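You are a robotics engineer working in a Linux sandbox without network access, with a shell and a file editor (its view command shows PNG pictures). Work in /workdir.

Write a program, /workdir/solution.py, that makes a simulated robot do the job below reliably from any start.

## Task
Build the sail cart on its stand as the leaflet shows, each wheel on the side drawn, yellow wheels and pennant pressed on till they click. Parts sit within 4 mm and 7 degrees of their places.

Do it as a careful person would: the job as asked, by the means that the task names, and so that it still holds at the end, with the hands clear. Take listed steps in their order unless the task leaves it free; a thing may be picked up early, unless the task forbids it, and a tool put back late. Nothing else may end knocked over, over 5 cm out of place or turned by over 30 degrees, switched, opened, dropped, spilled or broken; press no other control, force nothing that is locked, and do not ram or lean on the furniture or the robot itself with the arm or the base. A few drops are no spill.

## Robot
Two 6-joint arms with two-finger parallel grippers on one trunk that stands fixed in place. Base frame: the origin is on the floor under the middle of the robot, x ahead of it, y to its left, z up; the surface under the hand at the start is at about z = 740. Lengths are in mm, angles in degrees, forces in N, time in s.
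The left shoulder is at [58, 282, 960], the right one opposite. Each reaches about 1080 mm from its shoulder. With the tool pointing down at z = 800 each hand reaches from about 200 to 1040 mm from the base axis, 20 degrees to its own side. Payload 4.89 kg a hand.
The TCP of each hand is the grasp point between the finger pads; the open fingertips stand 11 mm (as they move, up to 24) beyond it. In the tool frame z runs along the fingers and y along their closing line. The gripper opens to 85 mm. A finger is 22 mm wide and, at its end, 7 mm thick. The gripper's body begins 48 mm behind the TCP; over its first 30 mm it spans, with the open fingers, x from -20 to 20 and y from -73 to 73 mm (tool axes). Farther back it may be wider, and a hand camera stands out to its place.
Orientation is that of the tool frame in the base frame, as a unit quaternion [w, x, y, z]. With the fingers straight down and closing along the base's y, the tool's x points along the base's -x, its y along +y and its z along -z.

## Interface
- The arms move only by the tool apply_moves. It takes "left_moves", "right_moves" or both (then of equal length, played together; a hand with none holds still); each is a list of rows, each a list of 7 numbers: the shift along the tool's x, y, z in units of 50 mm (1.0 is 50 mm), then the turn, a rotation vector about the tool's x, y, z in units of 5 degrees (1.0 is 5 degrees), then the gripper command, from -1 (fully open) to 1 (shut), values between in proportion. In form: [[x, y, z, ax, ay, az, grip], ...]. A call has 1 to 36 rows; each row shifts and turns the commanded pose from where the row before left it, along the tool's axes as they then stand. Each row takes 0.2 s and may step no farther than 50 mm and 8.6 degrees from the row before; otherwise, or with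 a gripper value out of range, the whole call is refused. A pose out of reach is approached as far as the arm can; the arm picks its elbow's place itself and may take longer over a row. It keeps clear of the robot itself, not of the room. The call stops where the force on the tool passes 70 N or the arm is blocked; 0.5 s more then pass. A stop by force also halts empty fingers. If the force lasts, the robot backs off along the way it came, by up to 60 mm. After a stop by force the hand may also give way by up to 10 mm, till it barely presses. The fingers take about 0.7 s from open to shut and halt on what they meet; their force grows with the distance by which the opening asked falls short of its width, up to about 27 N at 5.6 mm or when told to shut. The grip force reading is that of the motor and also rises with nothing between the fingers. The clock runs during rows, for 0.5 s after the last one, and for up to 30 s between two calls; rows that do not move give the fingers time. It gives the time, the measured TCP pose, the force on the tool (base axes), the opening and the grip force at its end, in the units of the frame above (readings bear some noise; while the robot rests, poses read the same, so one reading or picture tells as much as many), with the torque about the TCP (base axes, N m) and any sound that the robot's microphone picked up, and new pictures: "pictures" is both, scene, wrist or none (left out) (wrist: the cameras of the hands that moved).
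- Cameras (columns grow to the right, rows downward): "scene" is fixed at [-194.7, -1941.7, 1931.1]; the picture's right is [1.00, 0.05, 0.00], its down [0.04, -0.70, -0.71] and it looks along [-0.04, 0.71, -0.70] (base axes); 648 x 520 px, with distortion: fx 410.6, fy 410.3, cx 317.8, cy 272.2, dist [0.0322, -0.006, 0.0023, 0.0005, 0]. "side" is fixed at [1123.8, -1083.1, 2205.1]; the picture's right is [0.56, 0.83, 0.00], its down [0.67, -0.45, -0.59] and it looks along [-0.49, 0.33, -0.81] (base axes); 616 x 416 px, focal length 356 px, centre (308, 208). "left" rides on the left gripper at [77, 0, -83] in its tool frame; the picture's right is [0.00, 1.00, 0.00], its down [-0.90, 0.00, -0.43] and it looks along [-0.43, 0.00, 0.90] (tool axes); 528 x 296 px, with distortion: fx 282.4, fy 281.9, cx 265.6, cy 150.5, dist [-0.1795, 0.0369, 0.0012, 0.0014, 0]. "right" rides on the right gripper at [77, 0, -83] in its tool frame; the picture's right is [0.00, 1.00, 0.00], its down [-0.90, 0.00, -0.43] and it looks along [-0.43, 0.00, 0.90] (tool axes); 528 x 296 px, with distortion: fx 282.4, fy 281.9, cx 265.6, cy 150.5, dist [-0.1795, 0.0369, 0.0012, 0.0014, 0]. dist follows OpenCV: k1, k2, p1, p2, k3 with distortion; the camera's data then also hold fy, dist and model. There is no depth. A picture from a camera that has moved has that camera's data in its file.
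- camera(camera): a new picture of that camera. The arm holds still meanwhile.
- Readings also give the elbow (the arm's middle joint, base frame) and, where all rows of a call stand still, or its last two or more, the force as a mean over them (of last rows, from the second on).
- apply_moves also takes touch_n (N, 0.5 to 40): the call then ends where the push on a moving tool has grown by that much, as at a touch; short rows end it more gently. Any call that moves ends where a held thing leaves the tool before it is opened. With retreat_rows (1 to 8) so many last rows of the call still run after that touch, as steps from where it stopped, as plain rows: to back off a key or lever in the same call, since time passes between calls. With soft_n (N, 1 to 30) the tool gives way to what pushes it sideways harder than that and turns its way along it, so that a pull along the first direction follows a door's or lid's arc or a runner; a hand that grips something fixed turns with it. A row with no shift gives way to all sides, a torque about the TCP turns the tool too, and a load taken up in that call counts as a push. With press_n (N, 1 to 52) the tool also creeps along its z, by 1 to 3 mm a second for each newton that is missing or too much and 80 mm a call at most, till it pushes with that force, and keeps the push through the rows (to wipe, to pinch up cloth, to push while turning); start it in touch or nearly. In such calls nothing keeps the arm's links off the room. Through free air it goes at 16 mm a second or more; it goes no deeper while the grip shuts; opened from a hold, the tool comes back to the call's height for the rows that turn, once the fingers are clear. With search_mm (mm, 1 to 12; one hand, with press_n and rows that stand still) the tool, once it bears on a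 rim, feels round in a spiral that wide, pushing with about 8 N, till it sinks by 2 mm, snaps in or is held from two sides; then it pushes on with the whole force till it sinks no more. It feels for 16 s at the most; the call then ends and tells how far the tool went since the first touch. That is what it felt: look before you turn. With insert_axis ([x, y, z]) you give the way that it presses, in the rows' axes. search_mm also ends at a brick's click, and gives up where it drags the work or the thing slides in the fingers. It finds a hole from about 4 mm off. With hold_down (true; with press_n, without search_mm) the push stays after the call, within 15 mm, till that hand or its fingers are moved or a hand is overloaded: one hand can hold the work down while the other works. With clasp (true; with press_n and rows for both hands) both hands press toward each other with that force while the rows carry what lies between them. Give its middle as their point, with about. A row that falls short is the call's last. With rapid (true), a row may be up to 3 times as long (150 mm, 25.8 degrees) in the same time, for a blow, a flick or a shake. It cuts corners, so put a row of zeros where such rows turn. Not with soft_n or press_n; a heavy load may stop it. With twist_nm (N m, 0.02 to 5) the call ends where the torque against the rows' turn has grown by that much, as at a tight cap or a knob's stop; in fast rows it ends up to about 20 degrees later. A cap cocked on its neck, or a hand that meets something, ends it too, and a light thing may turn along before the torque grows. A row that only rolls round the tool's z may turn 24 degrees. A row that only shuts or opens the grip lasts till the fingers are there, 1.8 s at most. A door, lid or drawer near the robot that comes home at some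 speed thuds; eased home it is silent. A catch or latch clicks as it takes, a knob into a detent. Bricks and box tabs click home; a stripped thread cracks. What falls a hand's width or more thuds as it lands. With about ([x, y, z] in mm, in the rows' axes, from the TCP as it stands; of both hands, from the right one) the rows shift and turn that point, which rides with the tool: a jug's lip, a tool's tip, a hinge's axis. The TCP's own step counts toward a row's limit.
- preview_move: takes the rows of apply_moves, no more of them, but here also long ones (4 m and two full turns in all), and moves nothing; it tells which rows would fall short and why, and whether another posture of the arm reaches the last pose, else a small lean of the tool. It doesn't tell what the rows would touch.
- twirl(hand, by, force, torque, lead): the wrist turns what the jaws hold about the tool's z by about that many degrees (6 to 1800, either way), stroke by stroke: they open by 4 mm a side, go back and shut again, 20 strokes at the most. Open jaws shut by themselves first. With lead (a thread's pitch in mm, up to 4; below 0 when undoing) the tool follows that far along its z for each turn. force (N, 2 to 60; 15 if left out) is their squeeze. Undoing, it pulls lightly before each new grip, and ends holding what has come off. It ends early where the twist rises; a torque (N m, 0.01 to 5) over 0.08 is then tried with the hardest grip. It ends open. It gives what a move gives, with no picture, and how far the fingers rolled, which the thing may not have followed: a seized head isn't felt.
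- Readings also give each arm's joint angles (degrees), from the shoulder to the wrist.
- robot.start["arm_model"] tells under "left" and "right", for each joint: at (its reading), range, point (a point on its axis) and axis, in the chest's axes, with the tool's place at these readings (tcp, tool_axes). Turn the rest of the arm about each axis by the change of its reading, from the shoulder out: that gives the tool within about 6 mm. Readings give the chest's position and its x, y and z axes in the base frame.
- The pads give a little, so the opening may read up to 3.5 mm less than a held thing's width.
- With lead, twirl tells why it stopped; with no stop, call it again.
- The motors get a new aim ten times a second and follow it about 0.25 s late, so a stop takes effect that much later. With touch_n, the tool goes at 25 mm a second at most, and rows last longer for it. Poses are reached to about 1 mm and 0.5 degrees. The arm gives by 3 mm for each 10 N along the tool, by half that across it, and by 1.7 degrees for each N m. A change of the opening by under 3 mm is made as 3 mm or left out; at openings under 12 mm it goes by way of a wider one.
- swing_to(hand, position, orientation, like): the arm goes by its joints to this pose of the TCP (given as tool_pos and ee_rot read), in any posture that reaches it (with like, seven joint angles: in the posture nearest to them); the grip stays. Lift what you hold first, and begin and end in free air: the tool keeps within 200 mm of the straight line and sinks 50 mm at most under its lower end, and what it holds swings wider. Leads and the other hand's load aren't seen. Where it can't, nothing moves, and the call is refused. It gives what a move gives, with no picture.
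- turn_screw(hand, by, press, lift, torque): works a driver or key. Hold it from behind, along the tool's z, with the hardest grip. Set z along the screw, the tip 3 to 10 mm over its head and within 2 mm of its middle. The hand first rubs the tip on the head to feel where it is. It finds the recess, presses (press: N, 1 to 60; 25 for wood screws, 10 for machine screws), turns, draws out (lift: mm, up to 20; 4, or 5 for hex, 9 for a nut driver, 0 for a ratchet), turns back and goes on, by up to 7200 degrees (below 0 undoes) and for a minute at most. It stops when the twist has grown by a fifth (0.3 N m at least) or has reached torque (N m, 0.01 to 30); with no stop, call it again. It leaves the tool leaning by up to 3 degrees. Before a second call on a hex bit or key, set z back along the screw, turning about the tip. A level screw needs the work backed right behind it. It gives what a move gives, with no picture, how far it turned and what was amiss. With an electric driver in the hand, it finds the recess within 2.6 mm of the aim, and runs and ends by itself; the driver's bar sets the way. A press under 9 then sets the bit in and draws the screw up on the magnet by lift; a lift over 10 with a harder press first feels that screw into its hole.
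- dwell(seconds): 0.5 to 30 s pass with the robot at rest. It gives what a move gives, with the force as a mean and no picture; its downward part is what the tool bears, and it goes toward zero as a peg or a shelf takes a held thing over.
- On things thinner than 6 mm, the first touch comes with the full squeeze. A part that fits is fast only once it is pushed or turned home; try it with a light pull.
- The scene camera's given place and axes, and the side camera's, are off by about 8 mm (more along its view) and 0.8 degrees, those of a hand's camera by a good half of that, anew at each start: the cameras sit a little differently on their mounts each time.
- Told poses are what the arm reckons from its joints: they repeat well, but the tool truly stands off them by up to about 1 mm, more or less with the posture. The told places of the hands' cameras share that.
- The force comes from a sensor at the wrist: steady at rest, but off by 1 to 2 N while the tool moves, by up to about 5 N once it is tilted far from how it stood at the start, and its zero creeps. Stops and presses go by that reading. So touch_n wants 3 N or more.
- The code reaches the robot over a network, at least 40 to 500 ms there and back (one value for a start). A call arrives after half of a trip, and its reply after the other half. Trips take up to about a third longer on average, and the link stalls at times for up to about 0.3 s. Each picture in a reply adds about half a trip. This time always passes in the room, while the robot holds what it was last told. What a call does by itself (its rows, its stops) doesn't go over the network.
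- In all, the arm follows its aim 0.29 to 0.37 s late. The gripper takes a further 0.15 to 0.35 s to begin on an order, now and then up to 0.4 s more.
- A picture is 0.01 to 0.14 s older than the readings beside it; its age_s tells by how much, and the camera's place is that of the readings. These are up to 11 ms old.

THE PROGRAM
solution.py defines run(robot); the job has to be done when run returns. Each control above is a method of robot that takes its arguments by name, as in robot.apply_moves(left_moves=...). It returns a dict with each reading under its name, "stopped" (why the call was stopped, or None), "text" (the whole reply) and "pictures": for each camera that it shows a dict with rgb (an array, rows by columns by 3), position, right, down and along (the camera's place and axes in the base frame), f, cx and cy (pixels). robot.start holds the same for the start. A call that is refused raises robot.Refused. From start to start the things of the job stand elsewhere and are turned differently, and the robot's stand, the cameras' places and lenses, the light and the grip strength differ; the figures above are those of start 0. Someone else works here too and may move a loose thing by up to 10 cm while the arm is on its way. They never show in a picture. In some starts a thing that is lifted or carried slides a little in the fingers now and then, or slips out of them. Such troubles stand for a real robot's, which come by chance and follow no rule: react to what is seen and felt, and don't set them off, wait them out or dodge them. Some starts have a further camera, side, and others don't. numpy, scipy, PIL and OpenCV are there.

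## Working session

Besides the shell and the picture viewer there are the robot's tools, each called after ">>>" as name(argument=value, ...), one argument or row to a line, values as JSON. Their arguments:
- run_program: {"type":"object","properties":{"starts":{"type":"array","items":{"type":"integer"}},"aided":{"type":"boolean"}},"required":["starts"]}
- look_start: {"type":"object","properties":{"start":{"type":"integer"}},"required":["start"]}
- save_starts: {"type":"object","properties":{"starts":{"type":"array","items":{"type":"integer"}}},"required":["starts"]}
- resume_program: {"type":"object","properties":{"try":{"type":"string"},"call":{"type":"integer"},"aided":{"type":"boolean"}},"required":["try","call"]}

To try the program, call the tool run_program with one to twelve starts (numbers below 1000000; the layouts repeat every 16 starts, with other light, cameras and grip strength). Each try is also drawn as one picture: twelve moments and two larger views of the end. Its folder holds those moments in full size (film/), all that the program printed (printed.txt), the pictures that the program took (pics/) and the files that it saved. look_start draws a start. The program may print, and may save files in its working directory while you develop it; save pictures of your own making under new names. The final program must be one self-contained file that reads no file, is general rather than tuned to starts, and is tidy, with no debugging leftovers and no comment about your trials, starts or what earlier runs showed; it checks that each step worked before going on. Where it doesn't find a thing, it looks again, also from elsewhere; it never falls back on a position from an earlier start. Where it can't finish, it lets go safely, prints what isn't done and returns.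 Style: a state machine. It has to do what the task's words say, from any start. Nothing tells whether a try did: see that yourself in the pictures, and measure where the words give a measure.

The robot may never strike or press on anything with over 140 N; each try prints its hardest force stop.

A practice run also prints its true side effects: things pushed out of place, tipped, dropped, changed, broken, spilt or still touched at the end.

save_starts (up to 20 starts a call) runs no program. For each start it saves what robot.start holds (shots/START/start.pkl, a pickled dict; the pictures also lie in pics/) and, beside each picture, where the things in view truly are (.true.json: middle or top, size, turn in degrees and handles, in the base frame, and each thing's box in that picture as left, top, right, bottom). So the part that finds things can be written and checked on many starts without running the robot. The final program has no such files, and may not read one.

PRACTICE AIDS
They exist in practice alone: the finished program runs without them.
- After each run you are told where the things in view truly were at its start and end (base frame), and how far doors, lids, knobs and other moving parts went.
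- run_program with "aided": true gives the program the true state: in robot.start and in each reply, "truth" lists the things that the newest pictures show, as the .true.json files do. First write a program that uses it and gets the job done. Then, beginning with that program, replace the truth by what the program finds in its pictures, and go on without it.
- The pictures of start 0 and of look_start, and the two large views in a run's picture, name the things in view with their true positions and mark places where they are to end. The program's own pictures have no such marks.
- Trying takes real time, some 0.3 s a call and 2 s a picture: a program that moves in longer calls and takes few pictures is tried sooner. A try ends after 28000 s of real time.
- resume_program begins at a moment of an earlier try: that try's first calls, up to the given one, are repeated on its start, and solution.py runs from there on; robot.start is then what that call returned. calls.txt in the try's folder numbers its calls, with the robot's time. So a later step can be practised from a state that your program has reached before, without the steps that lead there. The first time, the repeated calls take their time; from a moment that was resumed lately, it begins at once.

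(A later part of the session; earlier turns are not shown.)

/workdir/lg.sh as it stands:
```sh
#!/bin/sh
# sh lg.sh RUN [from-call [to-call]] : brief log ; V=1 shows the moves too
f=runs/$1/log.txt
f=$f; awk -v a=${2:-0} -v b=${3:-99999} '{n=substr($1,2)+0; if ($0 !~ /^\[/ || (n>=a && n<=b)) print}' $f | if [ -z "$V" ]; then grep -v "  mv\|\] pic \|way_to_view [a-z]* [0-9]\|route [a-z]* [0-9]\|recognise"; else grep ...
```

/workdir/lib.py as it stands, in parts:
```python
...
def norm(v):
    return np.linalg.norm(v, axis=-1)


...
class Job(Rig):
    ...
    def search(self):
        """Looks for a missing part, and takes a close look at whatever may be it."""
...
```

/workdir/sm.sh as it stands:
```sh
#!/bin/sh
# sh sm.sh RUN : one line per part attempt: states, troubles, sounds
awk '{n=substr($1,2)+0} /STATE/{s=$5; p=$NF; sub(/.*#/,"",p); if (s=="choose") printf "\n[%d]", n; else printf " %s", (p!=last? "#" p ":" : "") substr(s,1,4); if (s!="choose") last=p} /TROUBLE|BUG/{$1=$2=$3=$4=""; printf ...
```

View /workdir/v/a.png

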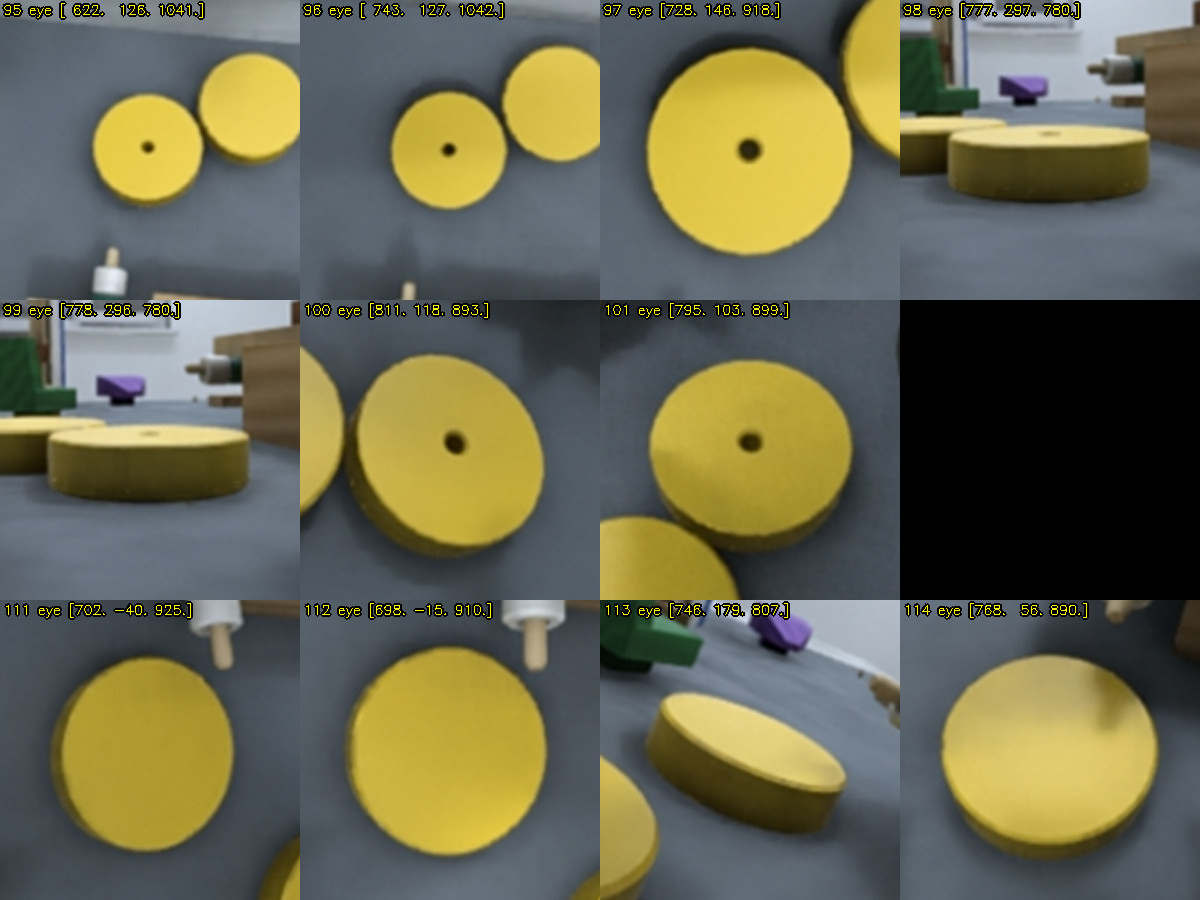

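```bash
cd /workdir; for s in 105 106 111 110; do echo == $s; sh sm.sh 018_start$s; grep INJECT runs/018_start$s/log.txt | sed 's/ t[0-9]* w[0-9]*\]/]/; s/ x\[.*stand/ stand/' | tr -s ' '; done; s=105;  grep "measure True\|creep" runs/018_start$s/log.txt | sed 's/ t[0-9]* w[0-9]*\]/]/; s/measure True.*cart/cart/; s/base.*//' | tr -s ' ' | tail -24
```

```text
== 105
 #None:surv
[60] #0:insp plan pick carr <80 the axle left the fingers> reco
[80] sear
[93] insp plan pick carr hand carr alig inse rele chec
[154] #1:insp plan pick carr hand carr alig inse rele chec
[217] #2:insp plan pick carr hand carr alig inse rele chec
[290] #6:insp plan pick set_
[313] #3:insp plan pick carr hand carr <352 the bead left the fingers> reco
[352] sear
[367] insp plan pick carr hand carr alig carr alig inse rele chec
[446] #4:insp plan pick carr hand carr <486 the yellow wheel left the fingers> reco
[486] sear
[501] insp plan pick carr hand carr alig inse rele chec
[584] insp plan pick carr hand carr alig inse (snap) rele chec
[658] #5:insp plan pick carr <679 the yellow wheel left the fingers> reco
[679] sear
[692] insp plan pick carr hand carr alig inse (snap) rele chec revi cent revi
[776] #6:insp plan pick carr <795 the seat left the fingers> reco
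[795] sear
[808] insp plan pick carr hand carr alig inse rele chec
[872] #7:insp plan pick carr alig inse rele chec
[915] #8:insp plan pick carr <934 the mast left the fingers> reco
[934] sear
[1044] insp plan pick carr alig carr alig inse rele chec revi cent
[1102] #9:insp plan pick carr alig inse rele chec revi cent
[1150] #10:insp plan pick carr <1169 the pennant left the fingers> reco
[1169] sear
[1182] insp plan pick carr hand carr alig carr alig inse (snap) rele chec revi cent
[1264] fini ww2647]
[78] INJECT axle [ 720.1 -117.7 818.1] z[-0.55 -0.8 0.26] stand [220.19 -10.57 21.7 ]
[350] INJECT bead [798.2 154. 806.7] z[-1. -0. 0.] stand [-59.73 66.69 7.66]
[484] INJECT yellow wheel [783.5 32.1 803.4] z[ 1. -0. 0.04] stand [62.17 64.72 4.68]
[677] INJECT yellow wheel [730.3 321.8 783.1] z[0.25 0.6 0.76] stand [-231.37 6.14 -10.97]
[793] INJECT seat [803.5 216.5 840. ] z[0. 0. 1.] stand [-121.23 73.26 51.25]
[932] INJECT mast [825.3 -95.7 848.5] z[ 0. -0. 1.] stand [190.13 100.27 147.57]
[1167] INJECT pennant [ 819.3 -224.9 804.5] z[0.61 0.77 0.19] stand [308.62 100.29 7.9 ]
== 106
 #None:surv
[64] #0:insp plan pick carr hand carr alig inse rele chec
[125] #1:insp plan pick carr hand carr alig inse rele chec
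[187] #2:insp plan pick carr <207 the bead left the fingers> reco
[207] sear
[345] insp plan pick carr hand carr alig inse rele chec
[412] #5:insp plan pick set_
[435] #3:insp plan pick carr <454 the bead left the fingers> reco
[454] sear
[467] insp plan pick carr hand carr alig inse rele chec
[535] #4:insp plan pick carr <554 the yellow wheel left the fingers> reco
[554] sear
[567] insp plan pick carr hand carr alig inse (snap) rele chec
[639] #5:insp plan pick carr hand carr <679 the yellow wheel left the fingers> reco
[679] sear
[694] insp plan pick carr hand carr alig carr hand carr hand carr alig carr hand carr hand carr alig inse rele chec
[872] insp plan pick carr alig carr hand carr hand carr alig inse rele chec
[992] sear
[1005] insp plan pick carr hand carr <1040 the right hand fell short> reco set_ <1042 the right hand fell short> reco carr alig <1052 the yellow wheel is not seen in the hand> reco carr alig inse rele <1096 the right hand fell short> reco <1098 the right hand fell short> reco
[1098] take
[1131] chec
[1140] insp plan pick carr hand carr <1177 the right hand fell short> reco set_ <1179 the right hand fell short> reco carr <1181 the right hand fell short> reco carr alig carr hand <1211 the right hand fell short> reco give fini ww2584]
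[205] INJECT bead [812.3 308.5 787.6] z[0.22 0.59 0.78] stand [-167.45 38.28 -6.71]
[452] INJECT bead [764.3 290.7 791.5] z[0.22 0.69 0.68] stand [-150.26 -9.66 -3.38]
[552] INJECT yellow wheel [777. 295. 785.6] z[0.23 0.54 0.81] stand [-153.89 3.25 -8.19]
[677] INJECT yellow wheel [818. 234.5 842.1] z[0.98 0.19 0.11] stand [-91.13 49.08 43.83]
== 111
 #None:surv
[62] #0:insp
[68] sear
[80] insp plan pick carr <99 the axle left the fingers> reco
[99] sear
[112] insp plan pick carr hand carr alig inse rele chec
[173] #1:insp plan pick carr <192 the axle left the fingers> reco
[192] sear
[206] insp plan pick carr hand carr alig inse rele chec
[265] #2:insp plan pick carr hand carr alig inse rele chec
[330] #3:insp plan pick carr hand carr alig inse rele chec push chec
[424] sear
[454] insp chec
[467] take
[495] chec push chec
[526] sear
[558] insp chec
[568] #4:insp plan pick carr hand carr alig inse (snap) rele chec
[639] #5:insp plan pick carr <660 the yellow wheel left the fingers> reco
[660] sear
[673] insp plan pick carr hand carr alig inse (snap) rele chec revi
[750] #6:insp plan pick carr (thud) <770 the seat left the fingers> reco
[770] sear
[897] sear give fini ww1879]
[97] INJECT axle [635.3 183.4 814.2] z[-0.61 0.72 0.33] stand [-144.99 54.03 18.54]
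[190] INJECT axle [620.1 203. 850.3] z[ 0.53 -0.7 0.47] stand [-150.04 50.53 56.14]
[658] INJECT yellow wheel [634.6 325.8 780.8] z[-0.12 0.42 0.9 ] stand [-282.71 59.38 -12.37]
[768] INJECT seat [ 396.3 -281.3 831.7] z[-0.62 0.28 0.74] stand [ 324.51 -183.47 43.38]
== 110
 #None:surv
[60] #0:insp plan pick carr <78 the axle left the fingers> reco
[78] sear
[92] insp plan pick carr hand carr alig inse rele chec
[155] #1:insp plan pick carr hand <179 the hands have no room for the hand-over> reco carr <185 the axle left the fingers> reco
[185] sear
[198] insp plan pick carr hand carr alig inse rele chec
[256] #2:insp plan pick carr <276 the bead left the fingers> reco
[276] sear
[289] insp plan pick carr hand carr alig inse rele chec
[354] #3:insp plan pick set_
[375] insp plan pick carr <394 the bead left the fingers> reco
[394] sear
[407] insp plan pick carr alig inse rele chec
[456] #4:insp plan pick carr <475 the yellow wheel left the fingers> reco
[475] sear
[488] insp plan pick carr hand carr alig inse (snap) rele chec
[559] #5:insp plan pick carr hand carr alig inse (snap) rele chec revi cent revi
[645] #6:insp plan pick carr alig inse rele chec
[694] #7:insp plan pick carr <714 the nose left the fingers> reco
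[714] sear
[727] insp plan pick carr hand carr hand carr alig inse rele chec
[810] #8:insp plan pick carr <830 the mast left the fingers> reco
[830] sear
[855] insp plan pick carr alig inse rele chec
[893] #9:insp plan pick carr <910 the sail left the fingers> reco
[910] sear
[923] insp plan pick carr alig inse rele chec
[963] #10:insp plan pick carr <983 the pennant left the fingers> reco
[983] sear
[996] insp plan pick carr hand carr alig inse (snap) rele chec revi
[1067] fini ww2167]
[76] INJECT axle [682.8 -47.4 807.5] z[0.4 0.71 0.58] stand [135.61 -38.21 14.47]
[183] INJECT axle [708.9 279.8 776.2] z[0.43 0.72 0.54] stand [-191.8 -12.25 -17.31]
[274] INJECT bead [783.6 33.2 780.6] z[ 1. -0.01 0.02] stand [ 62.13 64.49 -18.24]
[392] INJECT bead [594.9 344.7 799. ] z[-0.01 0.02 1. ] stand [-249.2 -130.77 5.99]
[473] INJECT yellow wheel [779. 240.5 788.2] z[0.47 0.15 0.87] stand [-146.18 56.65 -5.16]
[712] INJECT nose [706.8 5.3 815.1] z[-0. -0. 1.] stand [ 98.15 -18.42 22.06]
[828] INJECT mast [825.2 -95.3 828.7] z[0. 0. 1.] stand [190.21 100.33 127.77]
[981] INJECT pennant [ 824.5 -198.1 805.8] z[ 0.21 -0.96 -0.17] stand [304.53 104.05 4.37]
[766] creep 3.1
[776] creep 0.1
[852] creep 0.0
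[852] cart [ 0.18 -0.07 0.12 0.06 -0.16 -0.31]
[872] creep -0.1
[872] cart [-0.13 0.48 0.02 0.47 -0.05 -0.45]
[896] creep -0.5
[896] cart [-0.5 -0.18 0.76 0.34 0.26 -0.58]
[915] creep -0.5
[915] cart [-0.43 -0.06 -0.32 -0.35 0.19 -0.05]
[1067] creep 18.7
[1067] cart [18.74 3.32 0.56 0.49 0.21 -1.76]
[1078] creep 18.5
[1078] cart [18.5 3.52 0.48 0.71 0.32 -1.71]
[1097] creep 19.6
[1097] cart [19.61 4.17 0.26 0.31 0.5 -1.4 ]
[1100] creep 19.8
[1126] cart [19.79 4.15 -0.22 0.51 0.06 -1.43] 
[1145] cart [19.79 4.15 -0.22 0.51 0.06 -1.43] 
[1148] creep 19.3
[1224] cart [19.27 3.72 -0. 0.88 0.85 -1.23] 
[1235] cart [19.27 3.72 -0. 0.88 0.85 -1.23] 
[1259] cart [19.27 3.72 -0. 0.88 0.85 -1.23] 
[1262] creep 18.9
```

```bash
cd /workdir; V=1 W=200 sh lg.sh 018_start105 932 1104 | grep -v "pic \|  mv\|moved\|route" | grep -v "recognise mast 0.[012]" | cut -c1-190; grep "  mv" runs/018_start105/log.txt | awk '{n=substr($1,2)+0} n>932 && n<1067' | python3 -c "
import sys,re,numpy as np
for l in sys.stdin:
    m=re.search(r'err \[(.*?)\].*F \[(.*?)\]',l); e=np.array(m[1].split(),float); f=np.array(m[2].split(),float)
    if np.linalg.norm(e)>2.2 or np.linalg.norm(f)>4: print(l.strip()[:170])"
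```

```text
[932] mv r 5 [ 825.22 -96.34 1011.21] err [-0.23 -0.34 -0.05] 0.1 F [ 0.2 -0.5 -0.7] op 7.9
[932] INJECT mast [825.3 -95.7 848.5] z[ 0. -0. 1.] x[ 0.03 -1. -0. ] stand [190.13 100.27 147.57]
[933] mv r 1 [ 825.32 -96.34 1011.21] err [-0.01 -0.17 -0.02] 0.1 F [-0.1 -0.1 -0.8] op 15.5
[934] mv r 2 [ 825.32 -96.34 1011.21] err [-0.01 -0.17 -0.02] 0.1 F [ 0.2 -0.2 -0.9] op 15.5
[934] TROUBLE the mast left the fingers
[934] STATE recover mast#8
[934] STATE choose mast#8
[934] STATE search mast#8
[935] mv r 1 [ 825.32 -96.34 1011.21] err [-0.01 -0.17 -0.02] 0.1 F [ 0.2 -0.3 -1.1] op 85.3
[937] mv r 13 [ 809.32 -108.34 929.91] err [ 0.78 0.14 -0.26] 0.2 F [ 0.9 0.4 -0.9] op 85.3
[940] mv r 28 [840.62 -92.54 930.81] err [0.06 0.08 0.64] 0.3 F [ 0.2 -0.1 -0.8] op 85.3
[941] recognise mast 0.42 [752.6 11. 928.8] z[-0.08 -0.01 -1. ] x[-0.93 0.35 0.07] (3.0s)
[941] recognise mast 0.64 [755.4 -50.7 990.6] z[-0.01 0.52 -0.85] x[-1. 0.01 0.01] (3.5s)
[943] mv r 27 [ 340.22 -399.34 1200.41] err [0.22 0.66 0.41] 0.3 F [ 0.5 -0.2 -1. ] op 85.3
[945] mv l 14 [ 686.48 19.44 1049.47] err [ 0.64 1.74 -0.66] 0.3 F [0.8 1.3 2.1] op 85.3
[948] mv l 16 [ 775.98 114.94 1007.07] err [0.56 0.99 0.29] 0.4 F [-0.7 -0.3 0.7] op 85.3
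[949] relocate mast 0.15 [722.9 -69.9 978.5] z[ 0.07 0.75 -0.66] x[-1. 0.03 -0.07] (1.2s)
[951] mv l 22 [ 341.18 401.74 1200.87] err [1.18 1.74 0.87] 0.3 F [ 0.1 -0.2 1.1] op 85.3
[953] mv r 17 [813.42 -5.64 934.81] err [ 0.51 -1.02 -0.48] 0.2 F [-0.1 0.2 -0.9] op 85.3
[956] mv r 6 [ 811.92 -180.74 937.71] err [-0.71 3.88 2.42] 0.8 F [ 0.9 13.5 3.8] op 85.7
[957] recognise mast 0.35 [751.4 134.8 803.5] z[ 0. -1. -0.01] x[-1. -0. -0.08] (3.6s)
[957] recognise mast 0.30 [ 794.4 -221.2 747.8] z[0. 0.01 1. ] x[-1. -0.08 0. ] (0.7s)
[957] recognise mast 0.36 [751.3 135.9 803.3] z[ 0. -1. -0.01] x[-1. -0. -0.08] (3.2s)
[959] mv r 15 [ 340.82 -399.84 1200.21] err [0.82 0.16 0.21] 0.7 F [ 1. 0.3 -0.5] op 85.3
[961] mv l 16 [757.48 49.84 956.07] err [-0.27 0.78 -0.69] 0.3 F [ 0.3 -1. 1.5] op 85.3
[964] mv l 18 [796.38 180.34 874.67] err [ 0.16 0.48 -0.23] 0.3 F [-1.6 -2. 0.8] op 85.3
[965] relocate mast 0.32 [751.3 135.6 811.1] z[ 0.03 -0.99 -0.13] x[-0.98 -0.01 -0.18] (0.6s)
[965] recognise mast 0.36 [742.3 151.8 771.2] z[ 0.2 -0.98 -0.08] x[-0.01 0.08 -1. ] (3.4s)
[965] recognise mast 0.31 [ 794.6 -220.7 747.9] z[0. 0. 1.] x[ 1. 0.09 -0. ] (3.4s)
[967] mv l 22 [ 340.08 399.64 1199.07] err [ 0.08 -0.36 -0.93] 0.2 F [ 0.3 -0.1 1.6] op 85.3
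[969] mv r 14 [ 813.82 -263.04 1012.01] err [ 1.51 -1.61 0.61] 0.5 F [ 0.5 0. -0.4] op 85.3
[972] mv r 18 [ 825.12 -339.84 913.51] err [ 0.35 -1.57 0.47] 0.4 F [-0.5 0.4 -0.5] op 85.3
[973] relocate mast 0.42 [ 790.1 -233.3 738.3] z[ 0.01 -0.01 1. ] x[ 0.95 -0.3 -0.01] (0.5s)
[973] recognise mast 0.46 [ 793.5 -240.3 749.8] z[0.01 0.02 1. ] x[-0.16 -0.99 0.02] (5.6s)
[975] mv r 27 [680.22 -10.04 930.91] err [ 0.42 -0.53 0.74] 0.3 F [ 0.6 -0.8 -0.9] op 85.3
[978] mv r 27 [770.22 -12.94 930.71] err [-0.19 -0.56 0.54] 0.1 F [ 0. -0.4 -0.2] op 85.3
[981] mv r 7 [ 740.62 -190.24 910.91] err [ 0.4 -0.49 0.5 ] 0.4 F [ 0.5 -0.2 -0.4] op 85.3
[984] mv r 25 [ 679.82 -239.94 930.21] err [ 0.37 -0.44 0.04] 0.2 F [ 0.5 -0.1 -1.1] op 85.3
[987] mv r 13 [ 340.62 -399.94 1200.81] err [0.62 0.06 0.81] 0.2 F [ 0.7 0. -0.7] op 85.3
[989] mv l 13 [686.88 251.64 935.27] err [-0.34 0.68 -0.73] 0.2 F [-1.2 -1.4 1.3] op 85.3
[992] mv l 23 [769.98 269.44 935.87] err [-0.14 0.14 -0.13] 0.1 F [ 1.1 -0.1 1.1] op 85.3
[995] mv l 7 [763.88 488.64 936.67] err [-0.35 0.02 0.67] 0.1 F [0.4 0.5 1.7] op 85.3
[998] mv l 6 [583.98 488.34 936.17] err [-0.25 -0.55 0.17] 0.3 F [1.9 0.8 2.4] op 85.3
[999] recognise mast 0.34 [759.1 124.2 769.9] z[-0.16 -0.99 -0.04] x[ 0.99 -0.16 0.01] (3.5s)
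[999] recognise mast 0.35 [746.8 32.7 761.8] z[-0.06 1. -0.03] x[1. 0.06 0.01] (3.1s)
[999] recognise mast 0.30 [760.3 135.1 758.3] z[-0.18 -0.98 -0.02] x[-0. -0.02 1. ] (1.8s)
[999] recognise mast 0.36 [746.7 32.5 761.7] z[-0.06 1. -0.03] x[1. 0.06 0.01] (3.1s)
[1001] mv l 29 [686.88 229.44 850.07] err [ 0.65 -0.01 0.13] 0.1 F [0. 0.7 2. ] op 85.3
[1004] mv l 28 [786.08 183.54 890.47] err [-0.53 -0.14 -0.51] 0.2 F [-0.5 -0.9 -1.2] op 85.3
[1005] relocate mast 0.36 [743. 12.5 779.4] z[-0.02 1. -0.02] x[1. 0.02 0.01] (0.5s)
[1005] recognise mast 0.39 [745.3 4.3 773.8] z[-0.03 1. 0.01] x[ 0.82 0.03 -0.58] (3.4s)
[1007] mv l 20 [617.08 101.04 935.87] err [ 0.09 -0.03 -0.13] 0.2 F [-0.2 0.1 0. ] op 85.3
[1010] mv l 13 [ 339.58 398.84 1200.27] err [-0.42 -1.16 0.27] 0.2 F [0.1 0. 1. ] op 85.3
[1012] mv r 12 [ 609.42 -249.14 930.61] err [-0.01 0.26 0.44] 0.2 F [ 0.3 -0.6 -1.3] op 85.3
[1015] mv r 7 [ 679.12 -460.14 930.11] err [ 0.01 -0.64 -0.06] 0.2 F [-0.6 -0.4 -0.8] op 85.3
[1018] mv r 27 [ 802.72 -480.74 929.51] err [ 0.51 0.22 -0.66] 0.4 F [-0.1 -0.4 -1.1] op 85.3
[1021] mv r 7 [ 941.82 -340.34 929.41] err [-0.61 0.83 -0.76] 0.1 F [ 0.3 -0.5 -0.5] op 85.3
[1024] mv r 26 [ 340.42 -399.74 1201.01] err [0.42 0.26 1.01] 0.0 F [ 0.5 0. -0.5] op 85.3
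[1026] mv l 27 [933.88 518.24 935.27] err [-0.39 -0.11 -0.73] 0.2 F [0.1 0.2 1.5] op 85.3
[1029] mv l 8 [749.68 620.44 913.87] err [-0.07 -0.32 0.1 ] 0.2 F [0.5 0.7 3.1] op 85.3
[1032] mv l 7 [530.98 641.44 910.87] err [ 0.01 -1.24 -0.44] 0.2 F [1.2 0.6 2.9] op 85.3
[1035] mv l 7 [514.18 448.84 936.27] err [ 0.02 -0.16 0.27] 0.2 F [0.3 1.2 1.8] op 85.3
[1036] recognise mast 0.54 [ 836.4 -136. 760. ] z[ 0.1 -0.13 0.99] x[-0.84 0.52 0.15] (2.6s)
[1036] recognise mast 0.50 [780.4 -68.2 840.7] z[ 0.63 -0.77 0.12] x[0.18 0.29 0.94] (2.7s)
[1038] mv l 27 [ 340.38 400.04 1199.87] err [ 0.38 0.04 -0.13] 0.3 F [ 0.2 -0.7 0.4] op 85.3
[1040] mv r 15 [ 804.42 -154.04 990.41] err [ 0.37 -0.3 -0.34] 0.3 F [ 0. -0.5 -0.3] op 85.3
[1043] mv r 18 [ 854.02 -252.14 931.11] err [ 0.27 -0.09 -0.29] 0.3 F [-0.7 0.2 -0.8] op 85.3
[1044] relocate mast 0.17 [ 777.9 -102.7 825.4] z[ 0.58 -0.73 0.37] x[0.28 0.6 0.75] (0.8s)
[1044] recognise mast 0.55 [ 824.3 -121. 748.3] z[-0.01 0.01 1. ] x[-0.91 -0.41 -0. ] (4.7s)
[1044] STATE choose mast#8
[1044] STATE inspect mast#8
[1046] mv r 3 [ 843.02 -241.24 915.11] err [-0.64 -0.28 0.46] 0.2 F [-0.2 -0.1 -0.9] op 85.3
[1049] mv r 15 [807.62 -73.54 970.41] err [-0.16 0.04 0.63] 0.5 F [ 0.3 -0.4 -1.3] op 85.3
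[1050] relocate mast 0.52 [ 824.9 -119.1 749.7] z[-0.01 0. 1. ] x[-0.62 0.78 -0. ] (1.0s)
[1050] recognise mast 0.57 [ 824.5 -117. 751. ] z[-0. -0.01 1. ] x[-0.02 -1. -0.01] (2.7s)
[1050] STATE plan mast#8
[1050] plan_pick mast r (3, 12, 0) w8 z[ 0. 0. -1.] c0.4 lean0 (0.3s)
[1050] STATE pick mast#8
[1051] mv r 1 [807.72 -73.84 970.71] err [ 0.02 -0.28 0.62] 0.2 F [ 0.1 -0.4 -0.5] op 22.3
[1053] mv r 8 [ 823.72 -119.24 951.41] err [ 0.05 -0.43 0.19] 0.2 F [ 0.3 -0.2 -0.8] op 22.3
[1054] still_there mast True (0.1s)
[1054] relocate mast 0.57 [ 823.9 -118.3 748.6] z[-0. -0. 1.] x[-1. 0.02 -0. ] (1.9s)
[1054] recognise mast 0.59 [ 824.4 -119.2 751.6] z[-0. 0. 1.] x[-0.01 -1. 0. ] (4.9s)
[1055] mv r 7 {'touch_n': 10} [ 823.82 -118.84 925.31] err [ 0.51 -0.33 0.1 ] 0.2 F [ 0.5 -0.4 -0.1] op 22.3
[1056] mv r 5 {'touch_n': 8} [ 823.52 -118.64 913.01] err [ 0.17 -0.14 -0.2 ] 0.2 F [ 0.2 -0.2 -0.1] op 22.3
[1057] mv r 1 [ 823.42 -118.44 913.11] err [ 0.07 0.06 -0.1 ] 0.2 F [ 0.1 0. -0.2] op 7.9
[1058] mv r 6 [ 823.02 -118.54 951.01] err [-0.33 -0.04 -0.2 ] 0.2 F [ 0.4 -0.5 -1.2] op 7.9
[1058] STATE carry mast#8
[1058] plan_carry mast ('r (3, 12, 0) w8 z[-0. -0. -1.] c0.2 lean1', None) (0.0s)
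[1060] mv r 34 [726.62 76.46 982.41] err [0.26 0.34 0.4 ] 0.3 F [ 0.8 -0.4 -1. ] op 7.9
[1060] STATE align mast#8
[1063] mv l 17 [701.48 129.04 863.97] err [-0.77 0.72 -1.48] 0.3 F [1.6 1.3 1.2] op 85.3
[1066] mv l 17 [687.18 113.54 868.47] err [ 0.54 0.98 -0.91] 0.3 F [2.2 1.4 2.9] op 85.3
[1067] creep 18.7
[1067] relocate mast 0.63 [725.4 78.9 821.2] z[ 0.01 -0. 1. ] x[-0.02 -1. -0. ] (1.1s)
[1067] recognise mast 0.36 [710. 91.6 818.8] z[ 0.13 -0.12 0.98] x[0.48 0.88 0.05] (2.4s)
[1067] measure True [-21.24 -3.3 31.59 -0.83 0.04 0.85] cart [18.74 3.32 0.56 0.49 0.21 -1.76]
[1067] STATE carry mast#8
[1069] mv l 20 [ 339.48 399.54 1200.17] err [-0.52 -0.46 0.17] 0.3 F [ 0.4 -0.7 1.1] op 85.3
[1069] plan_carry mast ('r (3, 12, 0) w8 z[-0. -0. -1.] c0.2 lean1', None) (0.0s)
[1071] mv r 3 [726.82 54.56 981.61] err [-0.07 -0.74 -0.16] 0.3 F [ 0.5 0.4 -0.7] op 7.9
[1071] STATE align mast#8
[1074] mv l 16 [738.58 122.74 853.07] err [ 0.78 -0.38 0.52] 0.1 F [ 0.1 -0.3 0.4] op 85.3
[1077] mv l 13 [688.18 107.44 857.57] err [0.27 0.12 1.01] 0.3 F [2.3 1.5 3.1] op 85.3
[1078] creep 18.5
[1078] relocate mast 0.62 [727.4 58. 820.5] z[-0.01 -0.01 1. ] x[-0.01 -1. -0.01] (1.1s)
[1078] recognise mast 0.33 [709.5 114.9 859.2] z[ 0.18 -0.57 0.8 ] x[-0.67 -0.66 -0.32] (2.3s)
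[1078] measure True [-0.37 -1.03 31.42 -0.48 0.33 1.47] cart [18.5 3.52 0.48 0.71 0.32 -1.71]
[1078] STATE insert mast#8
[1080] mv l 18 [ 340.38 400.24 1199.97] err [ 0.38 0.24 -0.03] 0.2 F [0.1 0.7 1.4] op 85.3
[1081] mv r 2 [726.42 54.96 981.71] err [ 0.24 -0.45 0.3 ] 0.2 F [ 0.3 -0.3 -1. ] op 7.9
[1082] mv r 2 [725.92 56.16 977.81] err [-0.31 0.73 0.3 ] 0.3 F [ 0.4 -0.3 -0.9] op 7.9
[1083] mv r 2 [726.12 55.86 976.41] err [-0.12 0.42 0.1 ] 0.6 F [ 0.4 0.1 -0.3] op 7.9
[1084] mv r 2 [726.92 55.66 974.61] err [ 0.66 0.22 -0.5 ] 0.3 F [ 0.4 0.3 -1.1] op 7.9
[1085] mv r 2 [725.92 54.66 973.81] err [-0.35 -0.79 -0.1 ] 0.3 F [ 0.7 0.1 -0.4] op 7.9
[1086] mv r 2 [726.02 55.76 974.71] err [-0.24 0.32 -0.4 ] 0.3 F [ 0.3 -0.3 -0.8] op 7.9
[1087] mv r 2 [726.72 55.16 973.91] err [ 0.45 -0.29 0. ] 0.3 F [ 0.6 -0.2 -0.7] op 7.9
[1088] mv r 2 [726.42 55.66 974.91] err [ 0.16 0.22 -0.2 ] 0.6 F [ 0.4 0. -1.3] op 7.9
[1089] mv r 2 [726.72 55.56 973.91] err [0.45 0.11 0. ] 0.6 F [ 0.1 0.1 -1. ] op 7.9
[1089] short 23.5
[1090] mv r 7 {'touch_n': 3.5} [726.82 55.56 967.01] err [0.24 0.02 0.1 ] 0.3 F [ 0.8 0.2 -0.8] op 7.9
[1090] short 16.6
[1091] mv r 15 {'touch_n': 6} [726.72 55.46 951.01] err [-0.08 -0.17 0.99] 0.3 F [ 0.5 -0.3 2.1] op 7.9
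[1091] short 0.6
[1091] STATE release mast#8
[1092] mv r 1 [726.62 55.46 950.01] err [-0.18 -0.17 -0.01] 0.4 F [ 0.8 -0.1 -1.4] op 15.5
[1093] mv r 6 [725.72 54.96 987.91] err [-0.62 -0.55 -0.11] 0.4 F [ 0.6 0.1 -1.1] op 15.5
[1093] STATE check mast#8
[1096] mv r 27 [760.22 -45.64 971.01] err [-0.23 -0.59 0.57] 0.2 F [-0.4 -0.1 -0.8] op 15.5
[1097] creep 19.6
[1097] relocate mast 0.61 [729.3 56.2 788.5] z[-0. 0. 1.] x[-0.06 -1. 0. ] (0.5s)
[1097] recognise mast 0.44 [729.6 111.4 967.9] z[-0. -0.53 -0.85] x[-0.08 0.84 -0.53] (1.8s)
[1097] measure True [ 0.73 -0. -0.44 -0.26 -0.71 -1.93] cart [19.61 4.17 0.26 0.31 0.5 -1.4 ]
[1097] short -0.4
[1097] STATE review mast#8
[1099] mv r 24 [688.12 101.06 942.11] err [ 0.29 0.17 -0.31] 0.3 F [ 0.4 -0.4 -0.4] op 15.5
[1100] creep 19.8
[1100] STATE centre mast#8
[1102] mv r 24 [ 339.62 -399.14 1200.61] err [-0.38 0.86 0.61] 0.3 F [ 0.3 -0.1 -0.8] op 15.5
[1102] presses chassis [] (0.3s)
[1102] presses chassis [] (0.4s)
[1102] STATE choose mast#8
[1102] STATE inspect sail#9
[1103] mv r 1 [ 339.82 -399.14 1200.61] err [0.01 0.43 0.31] 0.2 F [ 0.4 0. -0.9] op 85.0
[951 t1985 w2057]   mv l 22  [ 341.18  401.74 1200.87] err [1.18 1.74 0.87] 0.3 F [ 0.1 -0.2  1.1] op 85.3
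[956 t1992 w2062]   mv r 6  [ 811.92 -180.74  937.71] err [-0.71  3.88  2.42] 0.8 F [ 0.9 13.5  3.8] op 85.7
[969 t2038 w2115]   mv r 14  [ 813.82 -263.04 1012.01] err [ 1.51 -1.61  0.61] 0.5 F [ 0.5  0.  -0.4] op 85.3
```

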